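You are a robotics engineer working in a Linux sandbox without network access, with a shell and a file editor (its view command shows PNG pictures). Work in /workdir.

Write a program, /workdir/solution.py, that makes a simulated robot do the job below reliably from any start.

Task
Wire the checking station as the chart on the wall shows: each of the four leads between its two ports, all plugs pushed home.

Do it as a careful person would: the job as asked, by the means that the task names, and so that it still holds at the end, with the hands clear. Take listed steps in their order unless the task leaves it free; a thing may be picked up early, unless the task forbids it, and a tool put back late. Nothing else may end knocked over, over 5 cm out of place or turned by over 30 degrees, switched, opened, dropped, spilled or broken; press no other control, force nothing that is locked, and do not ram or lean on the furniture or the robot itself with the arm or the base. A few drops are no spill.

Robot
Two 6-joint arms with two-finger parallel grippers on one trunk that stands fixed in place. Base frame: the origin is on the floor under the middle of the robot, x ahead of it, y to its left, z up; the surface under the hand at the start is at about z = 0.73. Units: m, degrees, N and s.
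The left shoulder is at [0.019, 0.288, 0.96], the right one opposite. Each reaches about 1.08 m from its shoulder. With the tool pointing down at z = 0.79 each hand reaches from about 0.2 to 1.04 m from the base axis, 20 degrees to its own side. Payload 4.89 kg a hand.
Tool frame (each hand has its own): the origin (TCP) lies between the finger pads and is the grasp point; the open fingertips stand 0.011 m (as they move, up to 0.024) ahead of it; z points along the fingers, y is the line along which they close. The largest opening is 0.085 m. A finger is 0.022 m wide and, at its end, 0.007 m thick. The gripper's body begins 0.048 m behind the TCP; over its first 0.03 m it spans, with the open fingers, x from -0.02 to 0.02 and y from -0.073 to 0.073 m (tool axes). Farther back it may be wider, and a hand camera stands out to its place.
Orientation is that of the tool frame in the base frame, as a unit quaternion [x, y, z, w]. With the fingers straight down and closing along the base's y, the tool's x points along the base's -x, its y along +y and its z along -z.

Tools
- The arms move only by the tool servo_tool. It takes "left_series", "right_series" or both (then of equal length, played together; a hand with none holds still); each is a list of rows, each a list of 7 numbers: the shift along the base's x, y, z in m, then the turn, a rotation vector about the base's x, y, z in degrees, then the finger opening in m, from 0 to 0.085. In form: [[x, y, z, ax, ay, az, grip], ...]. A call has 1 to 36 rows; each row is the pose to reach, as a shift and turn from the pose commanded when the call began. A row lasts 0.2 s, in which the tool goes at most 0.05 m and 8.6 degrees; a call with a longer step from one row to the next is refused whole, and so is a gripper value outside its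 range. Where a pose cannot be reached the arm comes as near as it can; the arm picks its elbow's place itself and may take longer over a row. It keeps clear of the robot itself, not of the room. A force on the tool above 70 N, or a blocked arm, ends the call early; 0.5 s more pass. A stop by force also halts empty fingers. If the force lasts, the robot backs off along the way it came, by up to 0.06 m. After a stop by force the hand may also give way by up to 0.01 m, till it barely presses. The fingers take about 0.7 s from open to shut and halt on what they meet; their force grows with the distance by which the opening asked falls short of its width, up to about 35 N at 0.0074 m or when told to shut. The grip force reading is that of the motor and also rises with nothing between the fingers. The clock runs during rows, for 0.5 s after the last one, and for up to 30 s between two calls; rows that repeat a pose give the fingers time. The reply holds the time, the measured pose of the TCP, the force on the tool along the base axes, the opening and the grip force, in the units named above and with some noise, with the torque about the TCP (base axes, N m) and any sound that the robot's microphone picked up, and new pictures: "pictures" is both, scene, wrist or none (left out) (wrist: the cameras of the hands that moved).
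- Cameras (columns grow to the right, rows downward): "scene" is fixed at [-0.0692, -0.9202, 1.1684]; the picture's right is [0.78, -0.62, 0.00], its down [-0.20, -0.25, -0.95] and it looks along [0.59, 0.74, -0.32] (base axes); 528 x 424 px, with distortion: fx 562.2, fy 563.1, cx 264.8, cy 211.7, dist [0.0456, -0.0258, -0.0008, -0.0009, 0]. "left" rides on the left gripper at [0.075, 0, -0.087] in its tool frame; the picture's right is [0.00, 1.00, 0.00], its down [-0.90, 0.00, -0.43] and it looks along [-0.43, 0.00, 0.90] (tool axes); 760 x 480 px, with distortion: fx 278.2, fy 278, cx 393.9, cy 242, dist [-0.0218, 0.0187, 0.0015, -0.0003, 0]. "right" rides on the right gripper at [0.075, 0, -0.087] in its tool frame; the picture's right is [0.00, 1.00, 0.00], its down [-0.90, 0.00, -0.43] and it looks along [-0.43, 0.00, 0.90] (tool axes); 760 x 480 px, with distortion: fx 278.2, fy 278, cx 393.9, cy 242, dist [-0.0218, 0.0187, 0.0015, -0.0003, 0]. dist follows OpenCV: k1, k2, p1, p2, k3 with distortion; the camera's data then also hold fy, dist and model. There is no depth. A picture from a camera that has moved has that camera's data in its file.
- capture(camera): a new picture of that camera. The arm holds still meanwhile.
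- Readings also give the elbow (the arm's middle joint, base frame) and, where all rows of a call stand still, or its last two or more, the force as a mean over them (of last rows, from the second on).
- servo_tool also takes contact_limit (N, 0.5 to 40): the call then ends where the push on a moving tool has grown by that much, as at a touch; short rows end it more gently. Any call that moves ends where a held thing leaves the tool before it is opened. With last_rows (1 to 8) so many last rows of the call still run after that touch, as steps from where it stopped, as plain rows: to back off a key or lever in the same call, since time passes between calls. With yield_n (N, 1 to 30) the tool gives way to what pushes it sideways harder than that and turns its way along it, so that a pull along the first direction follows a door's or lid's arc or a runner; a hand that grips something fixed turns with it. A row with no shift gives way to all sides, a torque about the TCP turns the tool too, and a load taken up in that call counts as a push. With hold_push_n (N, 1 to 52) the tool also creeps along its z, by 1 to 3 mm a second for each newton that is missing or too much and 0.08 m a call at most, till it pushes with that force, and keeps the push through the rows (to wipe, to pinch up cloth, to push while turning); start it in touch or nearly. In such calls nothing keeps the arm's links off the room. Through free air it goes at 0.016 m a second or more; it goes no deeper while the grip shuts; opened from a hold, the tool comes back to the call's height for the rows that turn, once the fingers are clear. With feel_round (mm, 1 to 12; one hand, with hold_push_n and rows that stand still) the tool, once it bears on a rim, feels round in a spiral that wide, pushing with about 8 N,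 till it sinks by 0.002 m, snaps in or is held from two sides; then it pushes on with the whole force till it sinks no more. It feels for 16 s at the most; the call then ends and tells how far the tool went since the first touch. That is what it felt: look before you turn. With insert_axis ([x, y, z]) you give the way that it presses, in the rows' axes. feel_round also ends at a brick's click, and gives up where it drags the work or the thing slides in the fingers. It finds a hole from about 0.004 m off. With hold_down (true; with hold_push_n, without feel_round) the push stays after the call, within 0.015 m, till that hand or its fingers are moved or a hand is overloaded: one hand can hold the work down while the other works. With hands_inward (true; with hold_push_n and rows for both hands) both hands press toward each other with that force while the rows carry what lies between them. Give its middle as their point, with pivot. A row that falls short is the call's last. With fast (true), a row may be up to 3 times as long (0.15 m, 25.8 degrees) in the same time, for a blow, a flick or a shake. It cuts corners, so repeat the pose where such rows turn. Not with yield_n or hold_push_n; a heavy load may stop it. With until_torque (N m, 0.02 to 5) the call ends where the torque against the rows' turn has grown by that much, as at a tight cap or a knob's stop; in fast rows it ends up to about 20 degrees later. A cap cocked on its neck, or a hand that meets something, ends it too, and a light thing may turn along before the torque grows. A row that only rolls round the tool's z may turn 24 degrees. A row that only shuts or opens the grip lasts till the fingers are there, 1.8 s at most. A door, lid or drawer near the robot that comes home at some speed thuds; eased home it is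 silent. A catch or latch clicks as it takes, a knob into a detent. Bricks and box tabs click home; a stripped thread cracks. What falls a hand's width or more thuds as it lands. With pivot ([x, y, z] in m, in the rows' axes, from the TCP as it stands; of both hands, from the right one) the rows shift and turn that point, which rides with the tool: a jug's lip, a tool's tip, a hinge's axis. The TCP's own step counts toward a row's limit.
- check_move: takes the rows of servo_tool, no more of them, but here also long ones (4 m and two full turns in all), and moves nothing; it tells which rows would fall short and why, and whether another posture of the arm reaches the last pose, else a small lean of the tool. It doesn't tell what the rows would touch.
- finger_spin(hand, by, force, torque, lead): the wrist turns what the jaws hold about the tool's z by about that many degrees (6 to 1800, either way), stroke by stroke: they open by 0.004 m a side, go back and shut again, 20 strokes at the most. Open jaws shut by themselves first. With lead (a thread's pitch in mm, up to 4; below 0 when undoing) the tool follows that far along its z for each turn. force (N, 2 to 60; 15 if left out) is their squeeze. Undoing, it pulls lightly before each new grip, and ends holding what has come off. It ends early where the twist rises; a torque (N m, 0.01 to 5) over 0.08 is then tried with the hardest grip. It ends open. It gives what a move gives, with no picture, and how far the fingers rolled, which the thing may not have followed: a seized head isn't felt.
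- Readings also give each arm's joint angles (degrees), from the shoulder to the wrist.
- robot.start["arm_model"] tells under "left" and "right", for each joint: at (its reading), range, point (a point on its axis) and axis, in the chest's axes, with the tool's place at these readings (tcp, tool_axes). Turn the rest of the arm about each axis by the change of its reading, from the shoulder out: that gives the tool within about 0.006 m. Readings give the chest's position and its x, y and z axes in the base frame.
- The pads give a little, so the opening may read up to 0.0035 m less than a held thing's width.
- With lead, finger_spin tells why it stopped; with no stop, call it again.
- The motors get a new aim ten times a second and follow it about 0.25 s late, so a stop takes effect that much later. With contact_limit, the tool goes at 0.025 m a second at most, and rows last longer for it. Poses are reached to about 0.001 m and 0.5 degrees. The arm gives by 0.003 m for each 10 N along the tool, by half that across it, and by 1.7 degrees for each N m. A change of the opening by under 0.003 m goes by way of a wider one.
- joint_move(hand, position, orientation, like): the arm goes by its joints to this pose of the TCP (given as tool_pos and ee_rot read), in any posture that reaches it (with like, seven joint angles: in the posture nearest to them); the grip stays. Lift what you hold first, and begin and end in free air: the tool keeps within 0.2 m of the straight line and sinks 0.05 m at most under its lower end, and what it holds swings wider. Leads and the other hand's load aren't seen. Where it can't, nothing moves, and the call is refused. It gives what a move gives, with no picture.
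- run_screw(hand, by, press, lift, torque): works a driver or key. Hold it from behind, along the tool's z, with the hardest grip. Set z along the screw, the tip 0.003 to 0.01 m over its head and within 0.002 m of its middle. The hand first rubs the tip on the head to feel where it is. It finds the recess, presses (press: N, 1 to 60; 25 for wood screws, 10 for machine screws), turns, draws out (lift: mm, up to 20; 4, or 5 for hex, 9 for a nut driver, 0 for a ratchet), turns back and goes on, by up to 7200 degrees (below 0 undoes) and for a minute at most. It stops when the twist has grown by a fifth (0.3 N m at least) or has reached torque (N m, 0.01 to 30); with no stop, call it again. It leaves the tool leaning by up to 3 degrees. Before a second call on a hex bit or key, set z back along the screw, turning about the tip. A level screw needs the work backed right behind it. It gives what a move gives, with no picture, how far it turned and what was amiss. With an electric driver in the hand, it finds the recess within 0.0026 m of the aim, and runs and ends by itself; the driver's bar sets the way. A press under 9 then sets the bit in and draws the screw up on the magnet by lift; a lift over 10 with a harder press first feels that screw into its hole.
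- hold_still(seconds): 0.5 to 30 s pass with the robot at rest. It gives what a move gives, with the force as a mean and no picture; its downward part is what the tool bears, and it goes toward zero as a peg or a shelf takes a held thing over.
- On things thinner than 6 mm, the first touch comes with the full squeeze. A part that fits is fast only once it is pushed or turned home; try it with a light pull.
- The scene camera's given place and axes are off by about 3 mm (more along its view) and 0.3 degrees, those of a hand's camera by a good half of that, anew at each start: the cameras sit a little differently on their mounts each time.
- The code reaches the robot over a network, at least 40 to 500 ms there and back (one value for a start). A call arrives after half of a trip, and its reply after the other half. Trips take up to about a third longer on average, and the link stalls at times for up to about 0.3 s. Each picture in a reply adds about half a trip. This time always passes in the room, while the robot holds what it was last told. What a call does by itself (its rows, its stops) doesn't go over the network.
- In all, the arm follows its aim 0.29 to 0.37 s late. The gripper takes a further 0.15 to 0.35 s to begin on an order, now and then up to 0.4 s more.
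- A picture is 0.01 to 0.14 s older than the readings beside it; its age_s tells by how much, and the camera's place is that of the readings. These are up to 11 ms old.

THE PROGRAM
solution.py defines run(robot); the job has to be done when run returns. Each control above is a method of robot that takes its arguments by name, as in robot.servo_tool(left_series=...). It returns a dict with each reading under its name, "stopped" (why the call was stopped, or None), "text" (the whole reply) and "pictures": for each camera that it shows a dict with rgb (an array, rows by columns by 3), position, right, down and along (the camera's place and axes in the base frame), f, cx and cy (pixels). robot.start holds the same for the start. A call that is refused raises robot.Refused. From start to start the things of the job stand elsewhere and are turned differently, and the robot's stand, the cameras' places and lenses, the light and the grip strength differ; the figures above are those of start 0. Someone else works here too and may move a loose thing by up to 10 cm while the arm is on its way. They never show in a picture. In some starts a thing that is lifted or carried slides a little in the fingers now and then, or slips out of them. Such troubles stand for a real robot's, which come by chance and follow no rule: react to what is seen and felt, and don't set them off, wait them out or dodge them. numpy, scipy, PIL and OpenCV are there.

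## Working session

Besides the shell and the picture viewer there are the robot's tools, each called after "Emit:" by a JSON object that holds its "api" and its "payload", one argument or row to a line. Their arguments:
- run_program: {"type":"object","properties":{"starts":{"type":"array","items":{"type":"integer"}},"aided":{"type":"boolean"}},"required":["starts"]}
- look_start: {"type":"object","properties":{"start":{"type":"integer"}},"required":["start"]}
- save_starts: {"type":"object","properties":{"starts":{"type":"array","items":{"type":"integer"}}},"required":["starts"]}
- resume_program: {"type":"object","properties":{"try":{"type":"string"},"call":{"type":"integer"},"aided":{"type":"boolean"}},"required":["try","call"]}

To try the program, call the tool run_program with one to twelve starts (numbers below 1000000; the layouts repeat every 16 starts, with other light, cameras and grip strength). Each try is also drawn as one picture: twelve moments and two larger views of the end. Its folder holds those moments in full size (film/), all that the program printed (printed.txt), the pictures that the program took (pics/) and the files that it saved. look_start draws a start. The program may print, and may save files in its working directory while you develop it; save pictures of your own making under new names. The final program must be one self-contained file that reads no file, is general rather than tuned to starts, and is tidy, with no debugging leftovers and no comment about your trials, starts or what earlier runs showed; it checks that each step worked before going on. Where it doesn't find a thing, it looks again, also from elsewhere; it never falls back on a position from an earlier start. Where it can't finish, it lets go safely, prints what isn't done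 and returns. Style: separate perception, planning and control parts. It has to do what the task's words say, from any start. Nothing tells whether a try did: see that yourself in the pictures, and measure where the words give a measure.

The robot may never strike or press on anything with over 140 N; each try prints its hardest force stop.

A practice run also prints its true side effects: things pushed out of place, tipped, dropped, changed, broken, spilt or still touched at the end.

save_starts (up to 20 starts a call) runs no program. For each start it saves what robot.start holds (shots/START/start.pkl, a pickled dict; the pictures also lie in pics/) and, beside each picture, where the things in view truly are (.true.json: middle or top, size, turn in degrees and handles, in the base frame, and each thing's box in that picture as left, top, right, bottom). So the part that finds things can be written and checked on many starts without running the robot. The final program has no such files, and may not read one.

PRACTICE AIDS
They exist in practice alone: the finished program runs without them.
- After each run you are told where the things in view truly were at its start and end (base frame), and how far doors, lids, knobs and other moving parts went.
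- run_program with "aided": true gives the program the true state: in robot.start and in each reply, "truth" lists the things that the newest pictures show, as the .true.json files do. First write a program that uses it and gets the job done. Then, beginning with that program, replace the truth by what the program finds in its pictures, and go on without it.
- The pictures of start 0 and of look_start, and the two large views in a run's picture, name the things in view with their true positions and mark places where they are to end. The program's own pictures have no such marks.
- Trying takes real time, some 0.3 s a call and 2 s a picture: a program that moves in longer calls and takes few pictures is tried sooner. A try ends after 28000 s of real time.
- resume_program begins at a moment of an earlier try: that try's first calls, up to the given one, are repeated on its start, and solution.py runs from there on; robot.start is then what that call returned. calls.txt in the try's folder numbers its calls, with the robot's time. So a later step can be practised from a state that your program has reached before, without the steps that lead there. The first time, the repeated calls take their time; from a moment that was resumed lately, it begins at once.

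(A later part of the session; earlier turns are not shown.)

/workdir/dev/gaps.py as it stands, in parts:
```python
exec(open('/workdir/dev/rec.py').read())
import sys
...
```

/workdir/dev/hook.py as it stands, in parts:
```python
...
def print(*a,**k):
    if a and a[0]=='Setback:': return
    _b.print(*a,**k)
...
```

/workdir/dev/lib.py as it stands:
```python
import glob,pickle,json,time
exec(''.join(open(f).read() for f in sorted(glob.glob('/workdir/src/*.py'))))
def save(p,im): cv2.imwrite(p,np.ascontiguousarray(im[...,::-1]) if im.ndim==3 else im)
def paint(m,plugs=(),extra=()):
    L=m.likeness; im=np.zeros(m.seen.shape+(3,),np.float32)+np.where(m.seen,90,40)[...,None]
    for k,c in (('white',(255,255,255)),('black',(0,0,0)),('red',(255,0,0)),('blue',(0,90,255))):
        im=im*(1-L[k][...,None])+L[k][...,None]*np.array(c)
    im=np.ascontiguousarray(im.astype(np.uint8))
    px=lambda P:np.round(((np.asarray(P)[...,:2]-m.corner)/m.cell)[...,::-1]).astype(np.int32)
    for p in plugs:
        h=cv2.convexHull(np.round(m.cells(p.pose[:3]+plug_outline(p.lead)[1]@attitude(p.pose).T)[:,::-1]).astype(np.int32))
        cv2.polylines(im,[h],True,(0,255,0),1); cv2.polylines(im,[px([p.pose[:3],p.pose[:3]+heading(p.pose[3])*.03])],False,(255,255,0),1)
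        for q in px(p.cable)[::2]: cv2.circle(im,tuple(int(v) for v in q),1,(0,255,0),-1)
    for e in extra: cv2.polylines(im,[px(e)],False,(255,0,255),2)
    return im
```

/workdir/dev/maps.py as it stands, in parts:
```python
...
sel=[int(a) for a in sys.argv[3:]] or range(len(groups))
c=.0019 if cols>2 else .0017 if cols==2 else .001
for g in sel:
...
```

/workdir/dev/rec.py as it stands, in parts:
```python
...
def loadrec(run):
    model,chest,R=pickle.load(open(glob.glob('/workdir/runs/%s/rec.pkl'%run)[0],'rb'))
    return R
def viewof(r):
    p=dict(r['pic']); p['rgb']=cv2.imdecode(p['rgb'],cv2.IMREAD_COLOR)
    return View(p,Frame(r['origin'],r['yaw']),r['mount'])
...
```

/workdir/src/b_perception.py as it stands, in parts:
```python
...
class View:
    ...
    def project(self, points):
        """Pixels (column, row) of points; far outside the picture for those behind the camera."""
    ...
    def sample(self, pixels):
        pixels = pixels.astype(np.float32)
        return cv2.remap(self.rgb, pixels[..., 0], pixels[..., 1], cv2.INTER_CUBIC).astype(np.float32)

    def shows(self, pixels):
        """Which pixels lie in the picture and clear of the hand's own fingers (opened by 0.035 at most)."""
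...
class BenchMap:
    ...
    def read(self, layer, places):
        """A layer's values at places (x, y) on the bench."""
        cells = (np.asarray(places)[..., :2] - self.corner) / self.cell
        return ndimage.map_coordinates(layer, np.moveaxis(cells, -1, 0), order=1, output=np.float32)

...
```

Emit:
{"api": "run_program", "payload": {
  "starts": [26,27,28,24,31,32,17,23,29,18,19,20],
  "aided": true
}}

```text
start 26: the program ran to its end; ended at 1505 s after 584 calls; force stops 0; side effects: blue lead a on the floor; blue lead b on the floor; picture: runs/012_start26/film.png
truly, at the start (base frame, m): red lead middle [0.372, 0.195, 0.735]; red lead plug middle [0.421, 0.363, 0.736], turned -15.0 degrees; red lead plug middle [0.335, 0.023, 0.737], turned 167.0 degrees; blue lead middle [0.366, 0.126, 0.734]; blue lead plug middle [0.314, 0.294, 0.736], turned 17.0 degrees; blue lead plug middle [0.428, -0.038, 0.736], turned -160.0 degrees; white lead middle [0.304, -0.288, 0.732]; white lead plug middle [0.328, -0.114, 0.735], turned -7.0 degrees; white lead plug middle [0.288, -0.463, 0.735], turned 173.0 degrees; black lead middle [0.475, -0.296, 0.733]; black lead plug middle [0.458, -0.119, 0.736], turned 7.0 degrees; black lead plug middle [0.5, -0.472, 0.736], turned -173.0 degrees
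truly, at the end (base frame, m): red lead middle [0.409, 0.158, 0.751]; red lead plug middle [0.49, 0.211, 0.772], turned -92.0 degrees; red lead plug middle [0.491, 0.109, 0.772], turned -90.0 degrees; white lead middle [0.41, -0.11, 0.757]; white lead plug middle [0.491, -0.222, 0.772], turned -90.0 degrees; black lead middle [0.427, -0.308, 0.758]; black lead plug middle [0.493, -0.278, 0.772], turned -90.0 degrees; black lead plug middle [0.493, -0.38, 0.772], turned -90.0 degrees
Not done: no plug in thread vacuum POWER, power unit VACUUM
T!TP!ttP!PTTTPPPtttPTTPN?hN?hN?

start 27: the program ran to its end; ended at 729 s after 318 calls; force stops 0; side effects: none; picture: runs/012_start27/film.png
truly, at the start (base frame, m): red lead middle [0.547, 0.265, 0.733]; red lead plug middle [0.598, 0.433, 0.736], turned -13.0 degrees; red lead plug middle [0.52, 0.09, 0.736], turned 167.0 degrees; blue lead middle [0.506, 0.17, 0.733]; blue lead plug middle [0.525, 0.346, 0.736], turned 0.0 degrees; blue lead plug middle [0.523, -0.006, 0.736], turned 180.0 degrees; white lead middle [0.429, -0.286, 0.732]; white lead plug middle [0.439, -0.111, 0.735], turned -2.0 degrees; white lead plug middle [0.427, -0.462, 0.735], turned 178.0 degrees; black lead middle [0.511, -0.297, 0.733]; black lead plug middle [0.521, -0.12, 0.736], turned -2.0 degrees; black lead plug middle [0.509, -0.476, 0.736], turned 178.0 degrees
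truly, at the end (base frame, m): red lead middle [0.444, 0.166, 0.753]; red lead plug middle [0.541, 0.21, 0.772], turned -90.0 degrees; red lead plug middle [0.541, 0.109, 0.772], turned -90.0 degrees; blue lead middle [0.449, -0.032, 0.755]; blue lead plug middle [0.541, 0.055, 0.772], turned -90.0 degrees; blue lead plug middle [0.541, -0.11, 0.772], turned -90.0 degrees; white lead middle [0.46, -0.11, 0.756]; white lead plug middle [0.54, 0.001, 0.772], turned -90.0 degrees; white lead plug middle [0.541, -0.222, 0.772], turned -90.0 degrees; black lead middle [0.443, -0.329, 0.753]; black lead plug middle [0.543, -0.278, 0.772], turned -90.0 degrees; black lead plug middle [0.543, -0.38, 0.772], turned -90.0 degrees
All four leads are plugged in and checked.
tTTPPtT!TPPtPPPPh

start 28: the program ran to its end; ended at 875 s after 316 calls; force stops 0; side effects: none; picture: runs/012_start28/film.png
truly, at the start (base frame, m): red lead middle [0.61, 0.129, 0.733]; red lead plug middle [0.652, 0.301, 0.736], turned -10.0 degrees; red lead plug middle [0.567, -0.042, 0.736], turned 165.0 degrees; blue lead middle [0.554, 0.156, 0.734]; blue lead plug middle [0.503, 0.324, 0.736], turned 15.0 degrees; blue lead plug middle [0.62, -0.004, 0.737], turned -161.0 degrees; white lead middle [0.548, -0.37, 0.732]; white lead plug middle [0.508, -0.199, 0.735], turned 15.0 degrees; white lead plug middle [0.596, -0.539, 0.735], turned -165.0 degrees; black lead middle [0.609, -0.345, 0.733]; black lead plug middle [0.591, -0.168, 0.736], turned 7.0 degrees; black lead plug middle [0.635, -0.521, 0.736], turned -173.0 degrees
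truly, at the end (base frame, m): red lead middle [0.544, 0.109, 0.753]; red lead plug middle [0.641, 0.16, 0.772], turned -90.0 degrees; red lead plug middle [0.641, 0.059, 0.772], turned -90.0 degrees; blue lead middle [0.549, -0.078, 0.755]; blue lead plug middle [0.641, 0.005, 0.772], turned -90.0 degrees; blue lead plug middle [0.641, -0.16, 0.772], turned -90.0 degrees; white lead middle [0.56, -0.16, 0.756]; white lead plug middle [0.641, -0.049, 0.772], turned -90.0 degrees; white lead plug middle [0.641, -0.272, 0.772], turned -90.0 degrees; black lead middle [0.543, -0.378, 0.753]; black lead plug middle [0.643, -0.328, 0.772], turned -90.0 degrees; black lead plug middle [0.643, -0.43, 0.772], turned -90.0 degrees
All four leads are plugged in and checked.
ttTPTPPPtTPPPPhhh

start 24: the program ran to its end; ended at 1443 s after 535 calls; force stops 0; side effects: black lead a on the floor; black lead b on the floor; picture: runs/012_start24/film.png
truly, at the start (base frame, m): red lead middle [0.569, 0.245, 0.733]; red lead plug middle [0.61, 0.416, 0.736], turned -12.0 degrees; red lead plug middle [0.536, 0.072, 0.736], turned 168.0 degrees; blue lead middle [0.507, 0.321, 0.733]; blue lead plug middle [0.549, 0.492, 0.736], turned -12.0 degrees; blue lead plug middle [0.473, 0.149, 0.736], turned 168.0 degrees; white lead middle [0.475, -0.207, 0.732]; white lead plug middle [0.491, -0.038, 0.735], turned -8.0 degrees; white lead plug middle [0.479, -0.375, 0.735], turned 173.0 degrees; black lead middle [0.482, -0.208, 0.734]; black lead plug middle [0.553, -0.043, 0.736], turned -20.0 degrees; black lead plug middle [0.409, -0.373, 0.736], turned 155.0 degrees
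truly, at the end (base frame, m): red lead middle [0.494, 0.21, 0.753]; red lead plug middle [0.591, 0.26, 0.772], turned -90.0 degrees; red lead plug middle [0.591, 0.159, 0.772], turned -90.0 degrees; blue lead middle [0.528, -0.003, 0.76]; blue lead plug middle [0.591, 0.105, 0.772], turned -90.0 degrees; blue lead plug middle [0.591, -0.06, 0.772], turned -90.0 degrees; white lead middle [0.51, -0.058, 0.755]; white lead plug middle [0.59, 0.051, 0.772], turned -90.0 degrees; white lead plug middle [0.59, -0.172, 0.772], turned -90.0 degrees; black lead middle [0.26, -0.024, 0.005]; black lead plug middle [0.209, -0.137, 0.006], turned -13.0 degrees
Not done: no plug in count button OUT, piece counter BUTTON
t!tTttPPttPTPPT!TTTTTTPN?N?N?h

start 31: the program ran to its end; ended at 839 s after 305 calls; force stops 0; side effects: none; picture: runs/012_start31/film.png
truly, at the start (base frame, m): red lead middle [0.487, 0.17, 0.734]; red lead plug middle [0.48, 0.346, 0.736], turned 0.0 degrees; red lead plug middle [0.483, -0.006, 0.736], turned -180.0 degrees; blue lead middle [0.517, 0.346, 0.733]; blue lead plug middle [0.578, 0.511, 0.736], turned -19.0 degrees; blue lead plug middle [0.463, 0.179, 0.736], turned 161.0 degrees; white lead middle [0.554, -0.163, 0.732]; white lead plug middle [0.554, 0.012, 0.735], turned 1.0 degrees; white lead plug middle [0.562, -0.339, 0.735], turned -179.0 degrees; black lead middle [0.477, -0.085, 0.733]; black lead plug middle [0.527, 0.085, 0.736], turned -15.0 degrees; black lead plug middle [0.434, -0.258, 0.736], turned 165.0 degrees
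truly, at the end (base frame, m): red lead middle [0.544, 0.258, 0.754]; red lead plug middle [0.641, 0.31, 0.772], turned -90.0 degrees; red lead plug middle [0.641, 0.209, 0.772], turned -90.0 degrees; blue lead middle [0.573, 0.066, 0.756]; blue lead plug middle [0.641, 0.155, 0.772], turned -91.0 degrees; blue lead plug middle [0.641, -0.01, 0.772], turned -90.0 degrees; white lead middle [0.559, -0.01, 0.757]; white lead plug middle [0.64, 0.101, 0.772], turned -90.0 degrees; white lead plug middle [0.641, -0.122, 0.772], turned -90.0 degrees; black lead middle [0.543, -0.229, 0.753]; black lead plug middle [0.643, -0.178, 0.772], turned -90.0 degrees; black lead plug middle [0.643, -0.28, 0.772], turned -90.0 degrees
All four leads are plugged in and checked.
tPPPPtPTTTPPPhh

start 32: the program ran to its end; ended at 1133 s after 406 calls; force stops 0; side effects: none; picture: runs/012_start32/film.png
truly, at the start (base frame, m): red lead middle [0.505, 0.103, 0.733]; red lead plug middle [0.474, 0.276, 0.736], turned 11.0 degrees; red lead plug middle [0.544, -0.068, 0.736], turned -169.0 degrees; blue lead middle [0.525, 0.012, 0.734]; blue lead plug middle [0.522, 0.188, 0.736], turned 7.0 degrees; blue lead plug middle [0.531, -0.164, 0.736], turned -178.0 degrees; white lead middle [0.422, -0.347, 0.732]; white lead plug middle [0.394, -0.174, 0.735], turned 11.0 degrees; white lead plug middle [0.458, -0.519, 0.735], turned -169.0 degrees; black lead middle [0.383, -0.245, 0.734]; black lead plug middle [0.423, -0.072, 0.736], turned -14.0 degrees; black lead plug middle [0.334, -0.417, 0.736], turned 165.0 degrees
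truly, at the end (base frame, m): red lead middle [0.444, 0.11, 0.753]; red lead plug middle [0.541, 0.16, 0.772], turned -90.0 degrees; red lead plug middle [0.541, 0.059, 0.772], turned -90.0 degrees; blue lead middle [0.45, -0.077, 0.753]; blue lead plug middle [0.541, 0.005, 0.772], turned -90.0 degrees; blue lead plug middle [0.541, -0.16, 0.772], turned -90.0 degrees; white lead middle [0.46, -0.16, 0.755]; white lead plug middle [0.541, -0.049, 0.772], turned -90.0 degrees; white lead plug middle [0.54, -0.272, 0.772], turned -90.0 degrees; black lead middle [0.492, -0.414, 0.776]; black lead plug middle [0.542, -0.329, 0.772], turned -89.0 degrees; black lead plug middle [0.543, -0.43, 0.772], turned 89.0 degrees
All four leads are plugged in and checked.
tttPPPTTTTPttttPPTPPhh

start 17: the program ran to its end; ended at 914 s after 388 calls; force stops 0; side effects: none; picture: runs/012_start17/film.png
truly, at the start (base frame, m): red lead middle [0.44, 0.096, 0.733]; red lead plug middle [0.428, 0.271, 0.736], turned 5.0 degrees; red lead plug middle [0.459, -0.079, 0.736], turned -175.0 degrees; blue lead middle [0.389, 0.201, 0.733]; blue lead plug middle [0.401, 0.377, 0.736], turned -3.0 degrees; blue lead plug middle [0.385, 0.026, 0.736], turned 177.0 degrees; white lead middle [0.354, -0.35, 0.732]; white lead plug middle [0.381, -0.177, 0.735], turned -8.0 degrees; white lead plug middle [0.334, -0.525, 0.735], turned 172.0 degrees; black lead middle [0.464, -0.384, 0.733]; black lead plug middle [0.486, -0.208, 0.736], turned -6.0 degrees; black lead plug middle [0.449, -0.562, 0.736], turned 174.0 degrees
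truly, at the end (base frame, m): red lead middle [0.394, 0.109, 0.753]; red lead plug middle [0.491, 0.16, 0.772], turned -90.0 degrees; red lead plug middle [0.491, 0.059, 0.772], turned -90.0 degrees; blue lead middle [0.401, -0.084, 0.751]; blue lead plug middle [0.491, 0.005, 0.772], turned -90.0 degrees; blue lead plug middle [0.491, -0.16, 0.772], turned -90.0 degrees; white lead middle [0.41, -0.16, 0.756]; white lead plug middle [0.491, -0.049, 0.772], turned -90.0 degrees; white lead plug middle [0.491, -0.272, 0.772], turned -90.0 degrees; black lead middle [0.393, -0.379, 0.753]; black lead plug middle [0.493, -0.328, 0.772], turned -90.0 degrees; black lead plug middle [0.493, -0.43, 0.772], turned -90.0 degrees
All four leads are plugged in and checked.
tTPPtTPPP!PTPPPhhhh

start 23: the program ran to its end; ended at 1803 s after 675 calls; force stops 0; side effects: none; picture: runs/012_start23/film.png
truly, at the start (base frame, m): red lead middle [0.613, 0.148, 0.733]; red lead plug middle [0.59, 0.322, 0.736], turned 9.0 degrees; red lead plug middle [0.645, -0.025, 0.736], turned -171.0 degrees; blue lead middle [0.519, 0.191, 0.733]; blue lead plug middle [0.536, 0.367, 0.736], turned -4.0 degrees; blue lead plug middle [0.511, 0.016, 0.736], turned 176.0 degrees; white lead middle [0.554, -0.341, 0.732]; white lead plug middle [0.62, -0.178, 0.735], turned -21.0 degrees; white lead plug middle [0.495, -0.506, 0.735], turned 159.0 degrees; black lead middle [0.546, -0.198, 0.733]; black lead plug middle [0.604, -0.03, 0.736], turned -18.0 degrees; black lead plug middle [0.496, -0.369, 0.736], turned 162.0 degrees
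truly, at the end (base frame, m): red lead middle [0.544, 0.159, 0.753]; red lead plug middle [0.641, 0.21, 0.772], turned -90.0 degrees; red lead plug middle [0.641, 0.109, 0.772], turned -90.0 degrees; blue lead middle [0.55, -0.028, 0.752]; blue lead plug middle [0.641, 0.055, 0.772], turned -90.0 degrees; blue lead plug middle [0.641, -0.11, 0.772], turned -90.0 degrees; white lead middle [0.534, -0.109, 0.75]; white lead plug middle [0.525, -0.161, 0.743], turned 117.0 degrees; white lead plug middle [0.639, -0.001, 0.772], turned -83.0 degrees; black lead middle [0.545, -0.333, 0.752]; black lead plug middle [0.643, -0.278, 0.772], turned -91.0 degrees; black lead plug middle [0.643, -0.38, 0.772], turned -90.0 degrees
Not done: no plug in piece counter POWER
tTPPtTPTP!P!Tt!T!tPPPTP!P!TPTTP?h!TTTTP!P!TP!P!TP!P!TTP!P?!P?!P?!P?!

start 29: the program ran to its end; ended at 990 s after 416 calls; force stops 0; side effects: none; picture: runs/012_start29/film.png
truly, at the start (base frame, m): red lead middle [0.532, 0.174, 0.733]; red lead plug middle [0.496, 0.346, 0.736], turned 13.0 degrees; red lead plug middle [0.576, 0.004, 0.736], turned -167.0 degrees; blue lead middle [0.468, 0.259, 0.733]; blue lead plug middle [0.442, 0.433, 0.736], turned 10.0 degrees; blue lead plug middle [0.503, 0.087, 0.736], turned -170.0 degrees; white lead middle [0.48, -0.223, 0.732]; white lead plug middle [0.484, -0.048, 0.735], turned 0.0 degrees; white lead plug middle [0.484, -0.399, 0.735], turned 180.0 degrees; black lead middle [0.419, -0.123, 0.733]; black lead plug middle [0.417, 0.055, 0.736], turned 2.0 degrees; black lead plug middle [0.429, -0.301, 0.736], turned -178.0 degrees
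truly, at the end (base frame, m): red lead middle [0.494, 0.26, 0.753]; red lead plug middle [0.591, 0.31, 0.772], turned -90.0 degrees; red lead plug middle [0.591, 0.209, 0.772], turned -90.0 degrees; blue lead middle [0.5, 0.069, 0.751]; blue lead plug middle [0.591, 0.155, 0.772], turned -89.0 degrees; blue lead plug middle [0.591, -0.01, 0.772], turned -90.0 degrees; white lead middle [0.514, -0.007, 0.787]; white lead plug middle [0.59, 0.101, 0.772], turned -90.0 degrees; white lead plug middle [0.591, -0.122, 0.772], turned -90.0 degrees; black lead middle [0.493, -0.228, 0.753]; black lead plug middle [0.593, -0.178, 0.772], turned -90.0 degrees; black lead plug middle [0.593, -0.28, 0.772], turned -90.0 degrees
All four leads are plugged in and checked.
tTPPPPPPPPhh!Phh!T!TPhh

start 18: the program ran to its end; ended at 1034 s after 429 calls; force stops 0; side effects: none; picture: runs/012_start18/film.png
truly, at the start (base frame, m): red lead middle [0.66, 0.259, 0.734]; red lead plug middle [0.647, 0.433, 0.736], turned 7.0 degrees; red lead plug middle [0.686, 0.085, 0.736], turned -170.0 degrees; blue lead middle [0.622, 0.213, 0.733]; blue lead plug middle [0.695, 0.362, 0.736], turned -14.0 degrees; blue lead plug middle [0.576, 0.051, 0.736], turned 172.0 degrees; white lead middle [0.647, -0.232, 0.732]; white lead plug middle [0.648, -0.056, 0.735], turned 1.0 degrees; white lead plug middle [0.653, -0.407, 0.735], turned -179.0 degrees; black lead middle [0.5, -0.215, 0.733]; black lead plug middle [0.487, -0.037, 0.736], turned 6.0 degrees; black lead plug middle [0.522, -0.391, 0.736], turned -174.0 degrees
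truly, at the end (base frame, m): red lead middle [0.594, 0.21, 0.753]; red lead plug middle [0.691, 0.26, 0.772], turned -90.0 degrees; red lead plug middle [0.691, 0.159, 0.772], turned -91.0 degrees; blue lead middle [0.615, 0.001, 0.754]; blue lead plug middle [0.691, 0.105, 0.772], turned -90.0 degrees; blue lead plug middle [0.691, -0.06, 0.772], turned -90.0 degrees; white lead middle [0.617, -0.05, 0.755]; white lead plug middle [0.69, 0.051, 0.772], turned -90.0 degrees; white lead plug middle [0.69, -0.172, 0.772], turned -90.0 degrees; black lead middle [0.593, -0.278, 0.753]; black lead plug middle [0.693, -0.228, 0.772], turned -91.0 degrees; black lead plug middle [0.693, -0.33, 0.772], turned -91.0 degrees
All four leads are plugged in and checked.
TPTP!P!TTP!PfhPPttttt!tPPPTPhh

start 19: the program ran to its end; ended at 806 s after 301 calls; force stops 0; side effects: none; picture: runs/012_start19/film.png
truly, at the start (base frame, m): red lead middle [0.565, 0.277, 0.733]; red lead plug middle [0.606, 0.448, 0.736], turned -12.0 degrees; red lead plug middle [0.533, 0.104, 0.736], turned 168.0 degrees; blue lead middle [0.427, 0.088, 0.733]; blue lead plug middle [0.46, 0.261, 0.736], turned -10.0 degrees; blue lead plug middle [0.401, -0.086, 0.736], turned 170.0 degrees; white lead middle [0.558, -0.168, 0.732]; white lead plug middle [0.54, 0.006, 0.735], turned 7.0 degrees; white lead plug middle [0.584, -0.342, 0.735], turned -173.0 degrees; black lead middle [0.54, -0.291, 0.733]; black lead plug middle [0.501, -0.117, 0.736], turned 14.0 degrees; black lead plug middle [0.586, -0.463, 0.736], turned -166.0 degrees
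truly, at the end (base frame, m): red lead middle [0.494, 0.21, 0.752]; red lead plug middle [0.591, 0.26, 0.772], turned -90.0 degrees; red lead plug middle [0.59, 0.159, 0.771], turned -90.0 degrees; blue lead middle [0.499, 0.022, 0.756]; blue lead plug middle [0.591, 0.105, 0.772], turned -90.0 degrees; blue lead plug middle [0.591, -0.06, 0.772], turned -90.0 degrees; white lead middle [0.51, -0.059, 0.757]; white lead plug middle [0.591, -0.172, 0.772], turned -90.0 degrees; black lead middle [0.493, -0.278, 0.752]; black lead plug middle [0.593, -0.228, 0.772], turned -90.0 degrees; black lead plug middle [0.593, -0.33, 0.772], turned -90.0 degrees
All four leads are plugged in and checked.
tTtTtPPtPPPPPPhh

start 20: the program ran to its end; ended at 961 s after 412 calls; force stops 0; side effects: none; picture: runs/012_start20/film.png
truly, at the start (base frame, m): red lead middle [0.637, 0.32, 0.733]; red lead plug middle [0.678, 0.492, 0.736], turned -15.0 degrees; red lead plug middle [0.61, 0.146, 0.736], turned 169.0 degrees; blue lead middle [0.447, 0.126, 0.733]; blue lead plug middle [0.461, 0.301, 0.736], turned -3.0 degrees; blue lead plug middle [0.441, -0.05, 0.736], turned 177.0 degrees; white lead middle [0.554, -0.21, 0.732]; white lead plug middle [0.562, -0.035, 0.735], turned -1.0 degrees; white lead plug middle [0.553, -0.386, 0.735], turned 179.0 degrees; black lead middle [0.622, -0.287, 0.733]; black lead plug middle [0.593, -0.112, 0.736], turned 11.0 degrees; black lead plug middle [0.659, -0.462, 0.736], turned -169.0 degrees
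truly, at the end (base frame, m): red lead middle [0.558, 0.207, 0.764]; red lead plug middle [0.64, 0.26, 0.771], turned -90.0 degrees; red lead plug middle [0.641, 0.159, 0.771], turned -6.0 degrees; blue lead middle [0.549, 0.022, 0.754]; blue lead plug middle [0.641, 0.105, 0.772], turned -90.0 degrees; blue lead plug middle [0.641, -0.06, 0.772], turned -91.0 degrees; white lead middle [0.56, -0.06, 0.756]; white lead plug middle [0.641, 0.051, 0.772], turned -90.0 degrees; white lead plug middle [0.64, -0.172, 0.772], turned -90.0 degrees; black lead middle [0.543, -0.278, 0.753]; black lead plug middle [0.643, -0.228, 0.772], turned -90.0 degrees; black lead plug middle [0.643, -0.33, 0.772], turned -90.0 degrees
All four leads are plugged in and checked.
TtTPTPPPtPPPT!T!TPhhhhh
```

```bash
cd /workdir && export OMP_NUM_THREADS=1 && sed -i 's/c=.0019 if cols>2/c=.0027 if cols>3 else .0019 if cols>2/' dev/maps.py && python3 dev/maps.py 012_start26 4 && cp /tmp/a.png /tmp/b.png; python3 dev/maps.py 012_start24 4; grep -h SETB runs/012_start2[64]/log.txt | cut -c1-100
```

```text
23
24
SETBACK in tow the fingers did not close on the blue cable
SETBACK in tow stopped in row 20 (left hand): the force on the tool changed by as much as was asked
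SETBACK in tow the fingers did not close on the black cable
SETBACK in insert stopped in row 11 (right hand): the force on the tool changed by as much as was as
SETBACK in insert stopped in row 2 (right hand): the force on the tool changed by as much as was ask
```

View /tmp/b.png

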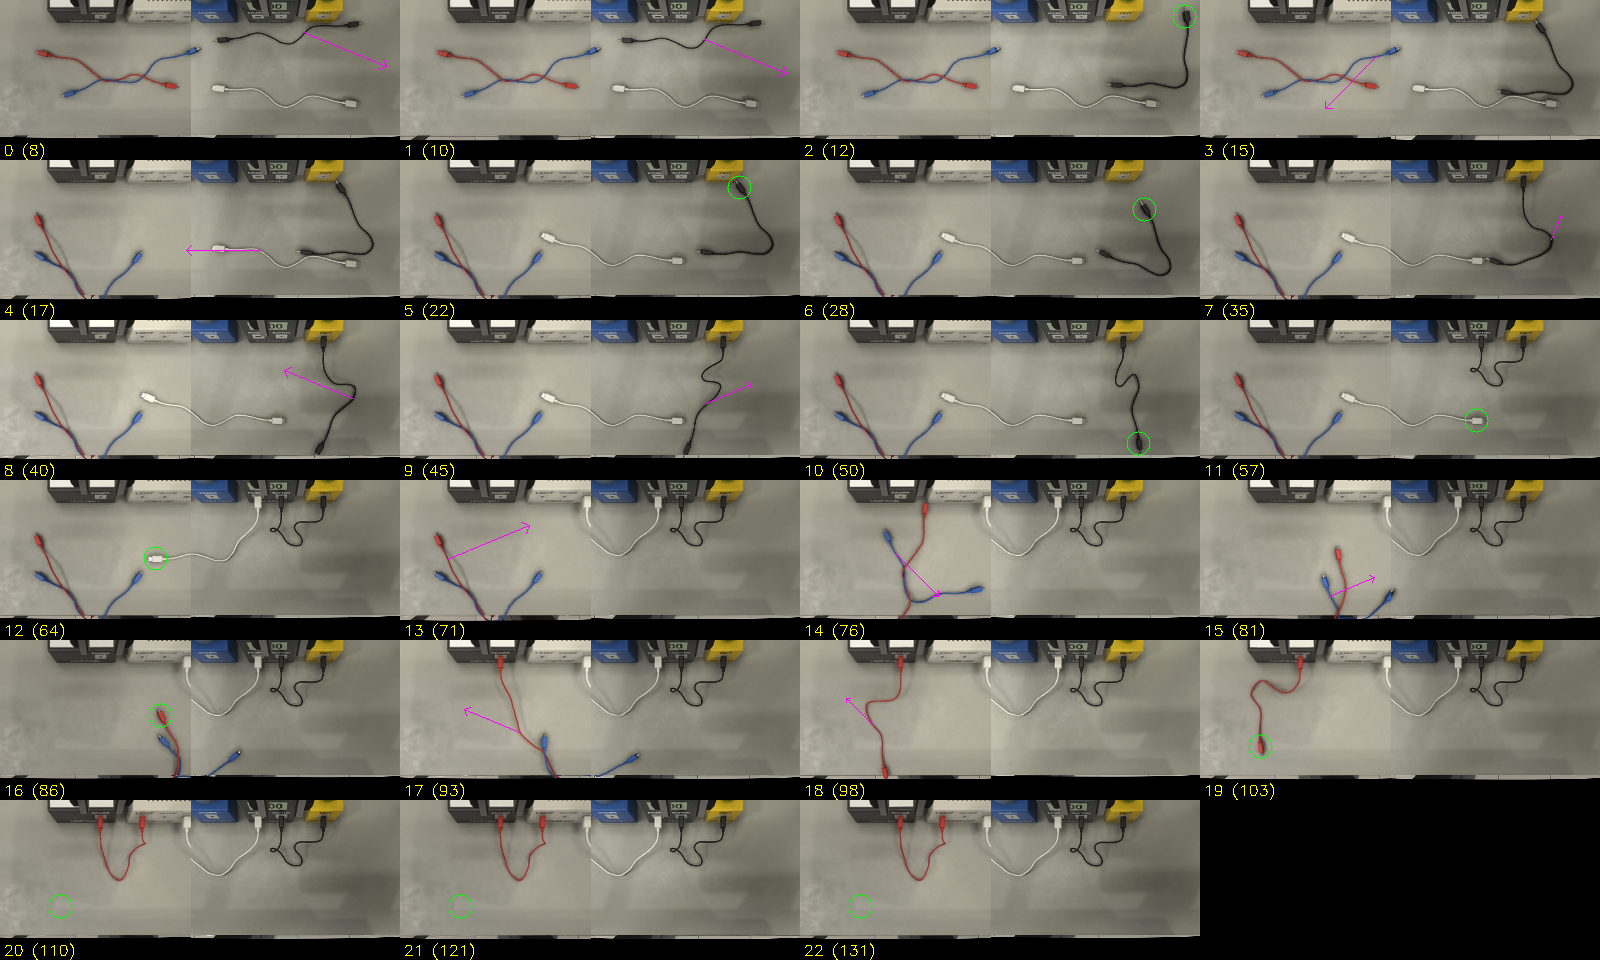

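View /tmp/a.png

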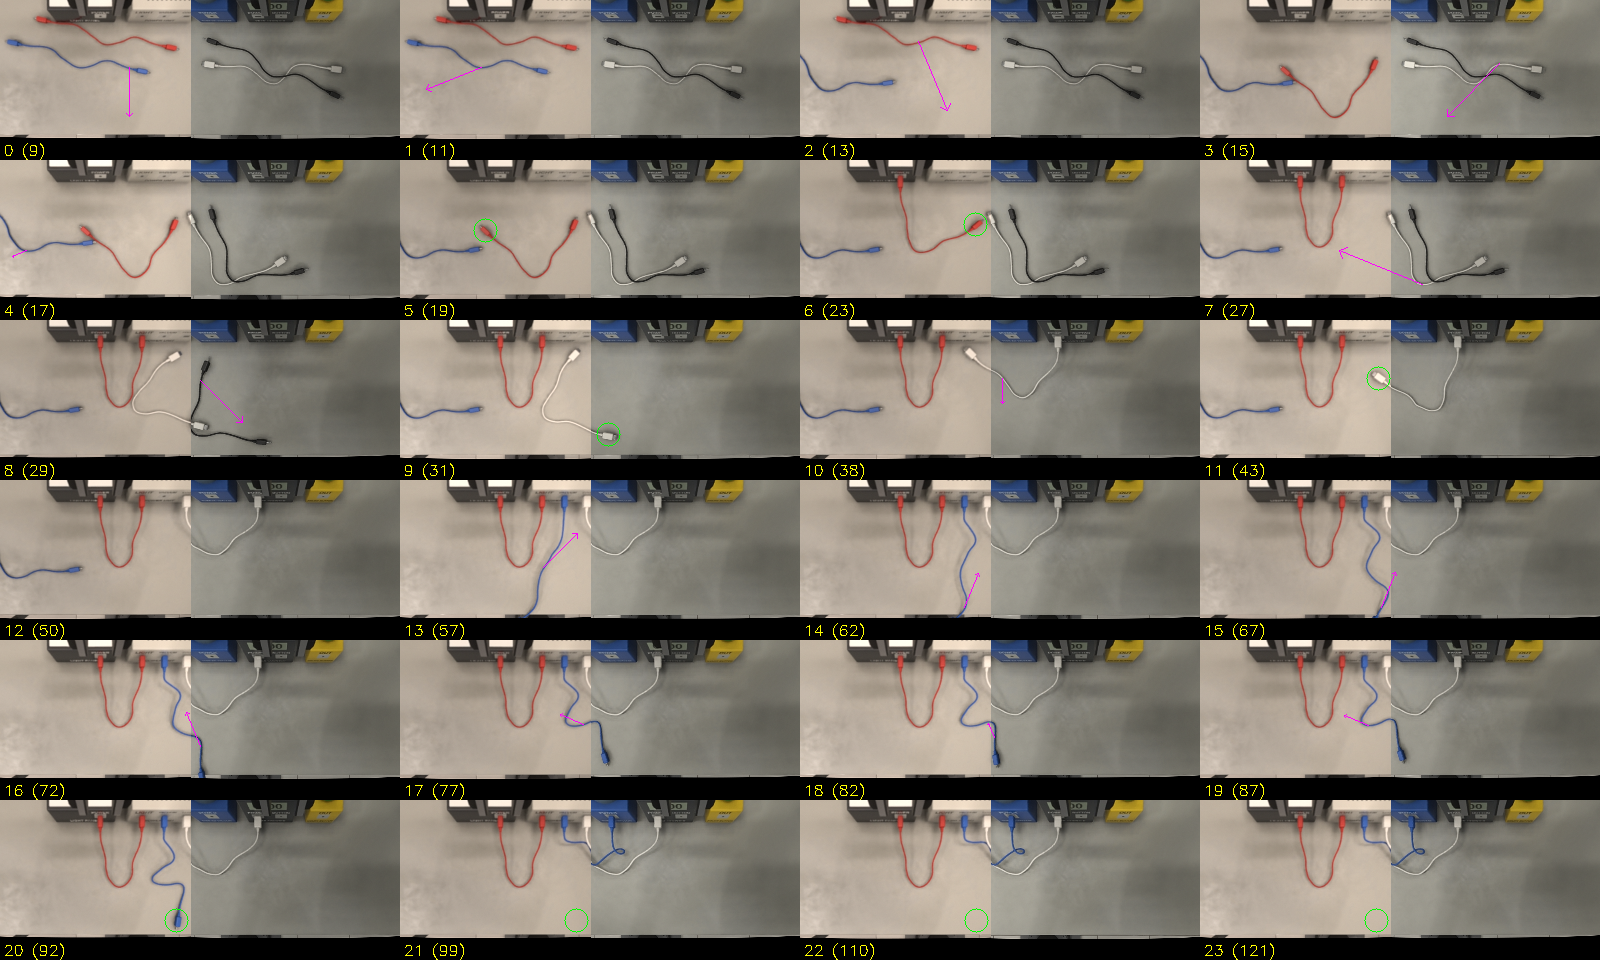

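```bash
cd /workdir && ls runs/011_start1/film runs/011_start1/pics | head -30; python3 -c "
from PIL import Image
print(Image.open('runs/011_start1/film.png').size)"; python3 - <<'EOF'
exec(open('/workdir/dev/rec.py').read())
ims=[]
for d in sorted(glob.glob('/workdir/runs/011_*')):
    R=loadrec(d.split('/')[-1]); I=[r for r in R if r['who']=='inspect']
    c=.0013; x,y=np.meshgrid(np.arange(.01,-.23,-c),np.arange(.66,-.07,-c),indexing='ij'); im=np.zeros(x.shape+(3,),np.uint8); best=np.full(x.shape,9.)
    for r in I:
        v=viewof(r); px=v.project(np.stack([x,y,x*0+.02],-1)); ok=v.shows(px); dist=np.where(ok,np.abs(y-v.position[1]+.04),9)-1e-6*r['n']
        m=ok&(dist<best); im[m]=v.sample(px).clip(0,255)[m]; best[m]=dist[m]
    cv2.putText(im,d[-7:],(3,im.shape[0]-4),0,.5,(255,255,0),1); ims.append(im)
save('/tmp/a.png',np.vstack([np.hstack(ims[k:k+3]) for k in range(0,12,3)]))
EOF
```

```text
runs/011_start1/film:
00_0s.png
01_28s.png
02_59s.png
03_96s.png
04_127s.png
05_166s.png
06_234s.png
07_295s.png
08_372s.png
09_467s.png
10_582s.png
11_706s.png

runs/011_start1/pics:
000_left.json
000_left.png
000_right.json
000_right.png
000_scene.json
000_scene.png
004_right.json
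004_right.png
006_right.json
006_right.png
009_right.json
009_right.png
013_left.json
013_left.png
015_left.json
(1280, 1000)
```

View /tmp/a.png

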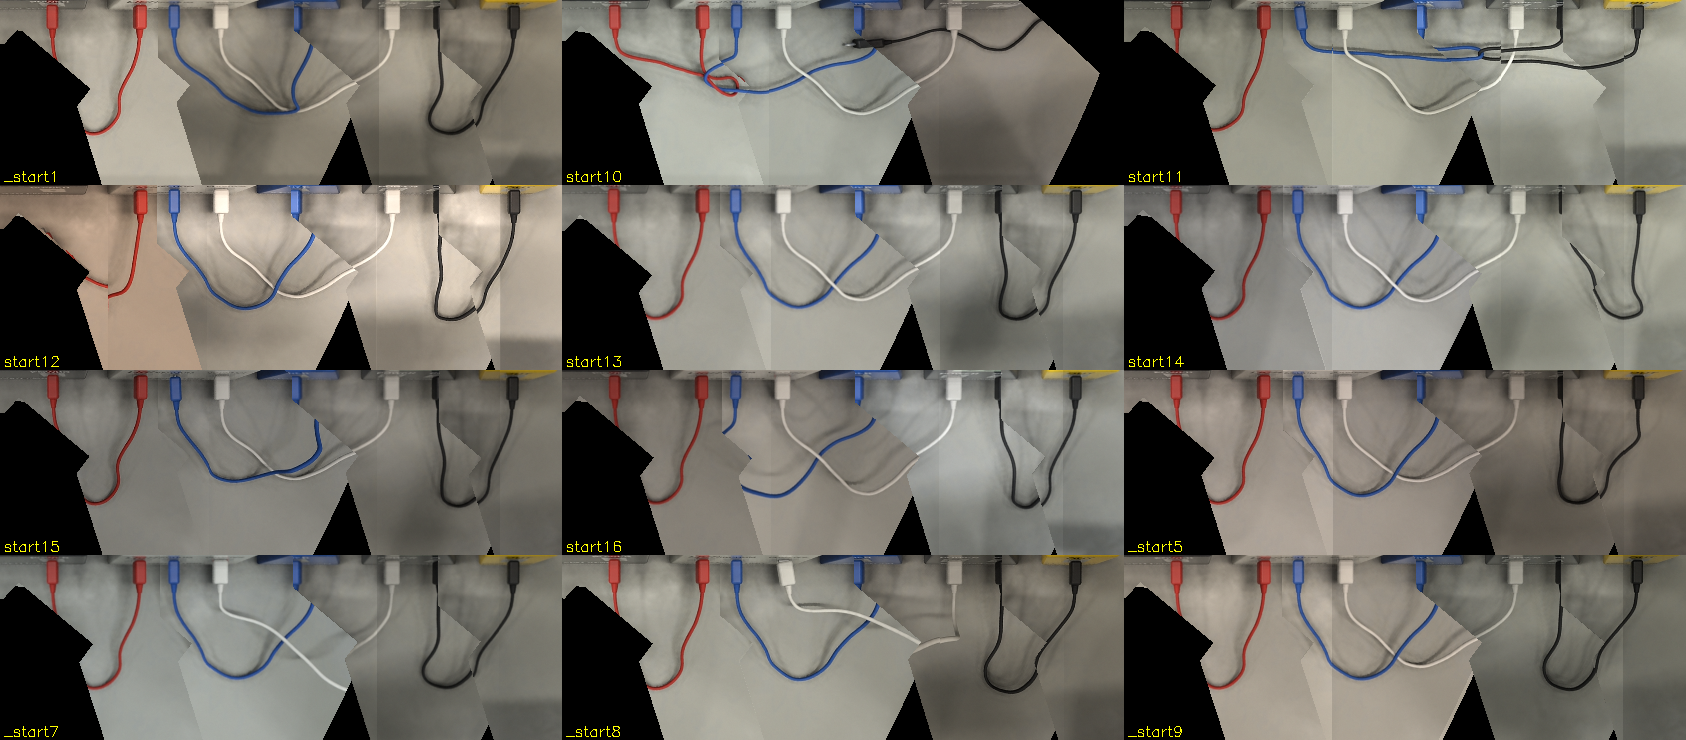

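```bash
cd /workdir; wc -l src/*.py /tmp/src_v1/*.py; cat src/a_model.py
```

```text
   128 src/a_model.py
   333 src/b_perception.py
   517 src/c_planning.py
   436 src/d_control.py
   127 /tmp/src_v1/a_model.py
   318 /tmp/src_v1/b_perception.py
   381 /tmp/src_v1/c_planning.py
   448 /tmp/src_v1/d_control.py
  2688 total
"""Wire the checking station: plug each of the four leads into the two ports that the chart names.

Lengths are in metres and angles in degrees. Unless said otherwise, places are given in the station's
frame: its origin lies on the bench under the count button's port, x points into the devices' fronts,
y along the row to the left and z up. A pose is an array (x, y, z, yaw, lean, roll).
"""
from collections import namedtuple
from functools import lru_cache

import cv2
import numpy as np
from scipy import ndimage
from scipy.optimize import least_squares
from scipy.spatial import cKDTree
from scipy.spatial.transform import Rotation

# ======================================================================================================
# The equipment
# ======================================================================================================

HANDS = ("left", "right")

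# The chart on the wall: each lead with its two ports, the left one first.
CHART = {
    "red": ("light panel POWER", "power unit LIGHT"),
    "blue": ("power unit VACUUM", "thread vacuum POWER"),
    "white": ("power unit COUNTER", "piece counter POWER"),
    "black": ("piece counter BUTTON", "count button OUT"),
}
LEAD_OF = {port: lead for lead, ports in CHART.items() for port in ports}

# Where along the row each port is looked for; its place is then measured.
PORT_ALONG = {
    "count button OUT": 0.0, "piece counter BUTTON": 0.102, "piece counter POWER": 0.158,
    "thread vacuum POWER": 0.270, "power unit COUNTER": 0.381, "power unit VACUUM": 0.435,
    "power unit LIGHT": 0.489, "light panel POWER": 0.590,
}
PORT_HEIGHT = 0.042
BUTTON_CAP = np.array([0.036, 0.0, 0.085])

# Boxes (x0, x1, y0, y1, z0, z1) round the devices.
DEVICES = np.array([
    [0.0, 0.072, -0.037, 0.037, 0.0, 0.071],    # count button
    [0.016, 0.056, -0.02, 0.02, 0.0, 0.094],    # its cap
    [0.0, 0.082, 0.071, 0.188, 0.0, 0.121],     # piece counter
    [0.0, 0.102, 0.219, 0.317, 0.0, 0.071],     # thread vacuum
    [0.007, 0.095, 0.224, 0.312, 0.0, 0.175],   # its drum
    [0.008, 0.066, 0.254, 0.282, 0.0, 0.218],   # its nozzle
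    [0.0, 0.092, 0.349, 0.517, 0.0, 0.072],     # power unit
    [0.0, 0.122, 0.549, 0.707, 0.0, 0.073],     # light panel
])
WALL = np.array([0.228, 1.0, -2.0, 2.0, -1.0, 2.0])
BENCH = (-0.297, 0.17, -0.28, 0.94)             # x0, x1, y0, y1

# A plug: its body's width and height, its pin's length, and half the width and height of its hole.
PlugKind = namedtuple("PlugKind", "width height pin hole")
KIND = {
    "red": PlugKind(0.013, 0.013, 0.0095, (0.0033, 0.0033)),
    "blue": PlugKind(0.013, 0.013, 0.0095, (0.0033, 0.0033)),
    "white": PlugKind(0.017, 0.011, 0.009, (0.0067, 0.003)),
    "black": PlugKind(0.013, 0.013, 0.014, (0.0023, 0.0023)),
}
HALF_BODY = 0.013      # from the middle of a plug's body to either end of it
SLEEVE_END = 0.025     # from that middle back to where the cable leaves the sleeve
BODY_END = 0.027       # from the plate to the outer end of a body that is home
CABLE_LENGTH = 0.335

# The hand's camera in the tool frame, and the angle between its view and the fingers.
CAMERA_PLACE = np.array([0.075, 0.0, -0.087])
CAMERA_PITCH = 25.5
TOOL_DOWN = np.diag([-1.0, 1.0, -1.0])

# In the robot's base frame: where an idle hand waits, and a box round the trunk.
PARKED = {"left": np.array([0.38, 0.66, 1.08]), "right": np.array([0.38, -0.66, 1.08])}
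TRUNK = np.array([[-1.0, 0.09, -0.3, 0.3, 0.0, 1.0]])


def other_hand(hand):
    return HANDS[1 - HANDS.index(hand)]


def heading(yaw):
    """The level unit vector at this yaw."""
    angle = np.radians(yaw)
    return np.stack([np.cos(angle), np.sin(angle), np.zeros_like(angle)], axis=-1)


def yaw_of(vector):
    return np.degrees(np.arctan2(vector[..., 1], vector[..., 0]))


def wrapped(angle):
    return (angle + 180.0) % 360.0 - 180.0


def attitude(pose):
    """Axes of a thing that is yawed, rolled about its heading and leant so that its nose rises."""
    pose = np.asarray(pose, float)
    angles = np.stack([pose[..., 3], pose[..., 5], -pose[..., 4]], axis=-1)
    return Rotation.from_euler("ZXY", angles, degrees=True).as_matrix()


def pose_from(position, axes):
    yaw, roll, dip = Rotation.from_matrix(axes).as_euler("ZXY", degrees=True)
    return np.array([*position, yaw, -dip, roll])


def tool_axes(pose):
    """With all angles zero the fingers point down and the camera is on the robot's side of them."""
    return attitude(pose) @ TOOL_DOWN


def shifted(pose, by):
    return np.concatenate([pose[:3] + by, pose[3:]])


class Frame:
    """An upright frame within the robot's base frame."""

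    def __init__(self, origin=(0.0, 0.0, 0.0), yaw=0.0):
        self.origin = np.array(origin, float)
        self.axes = Rotation.from_euler("z", yaw, degrees=True).as_matrix()

    def local(self, points):
        return (np.asarray(points, float) - self.origin) @ self.axes

    def base(self, points):
        return np.asarray(points, float) @ self.axes.T + self.origin
```

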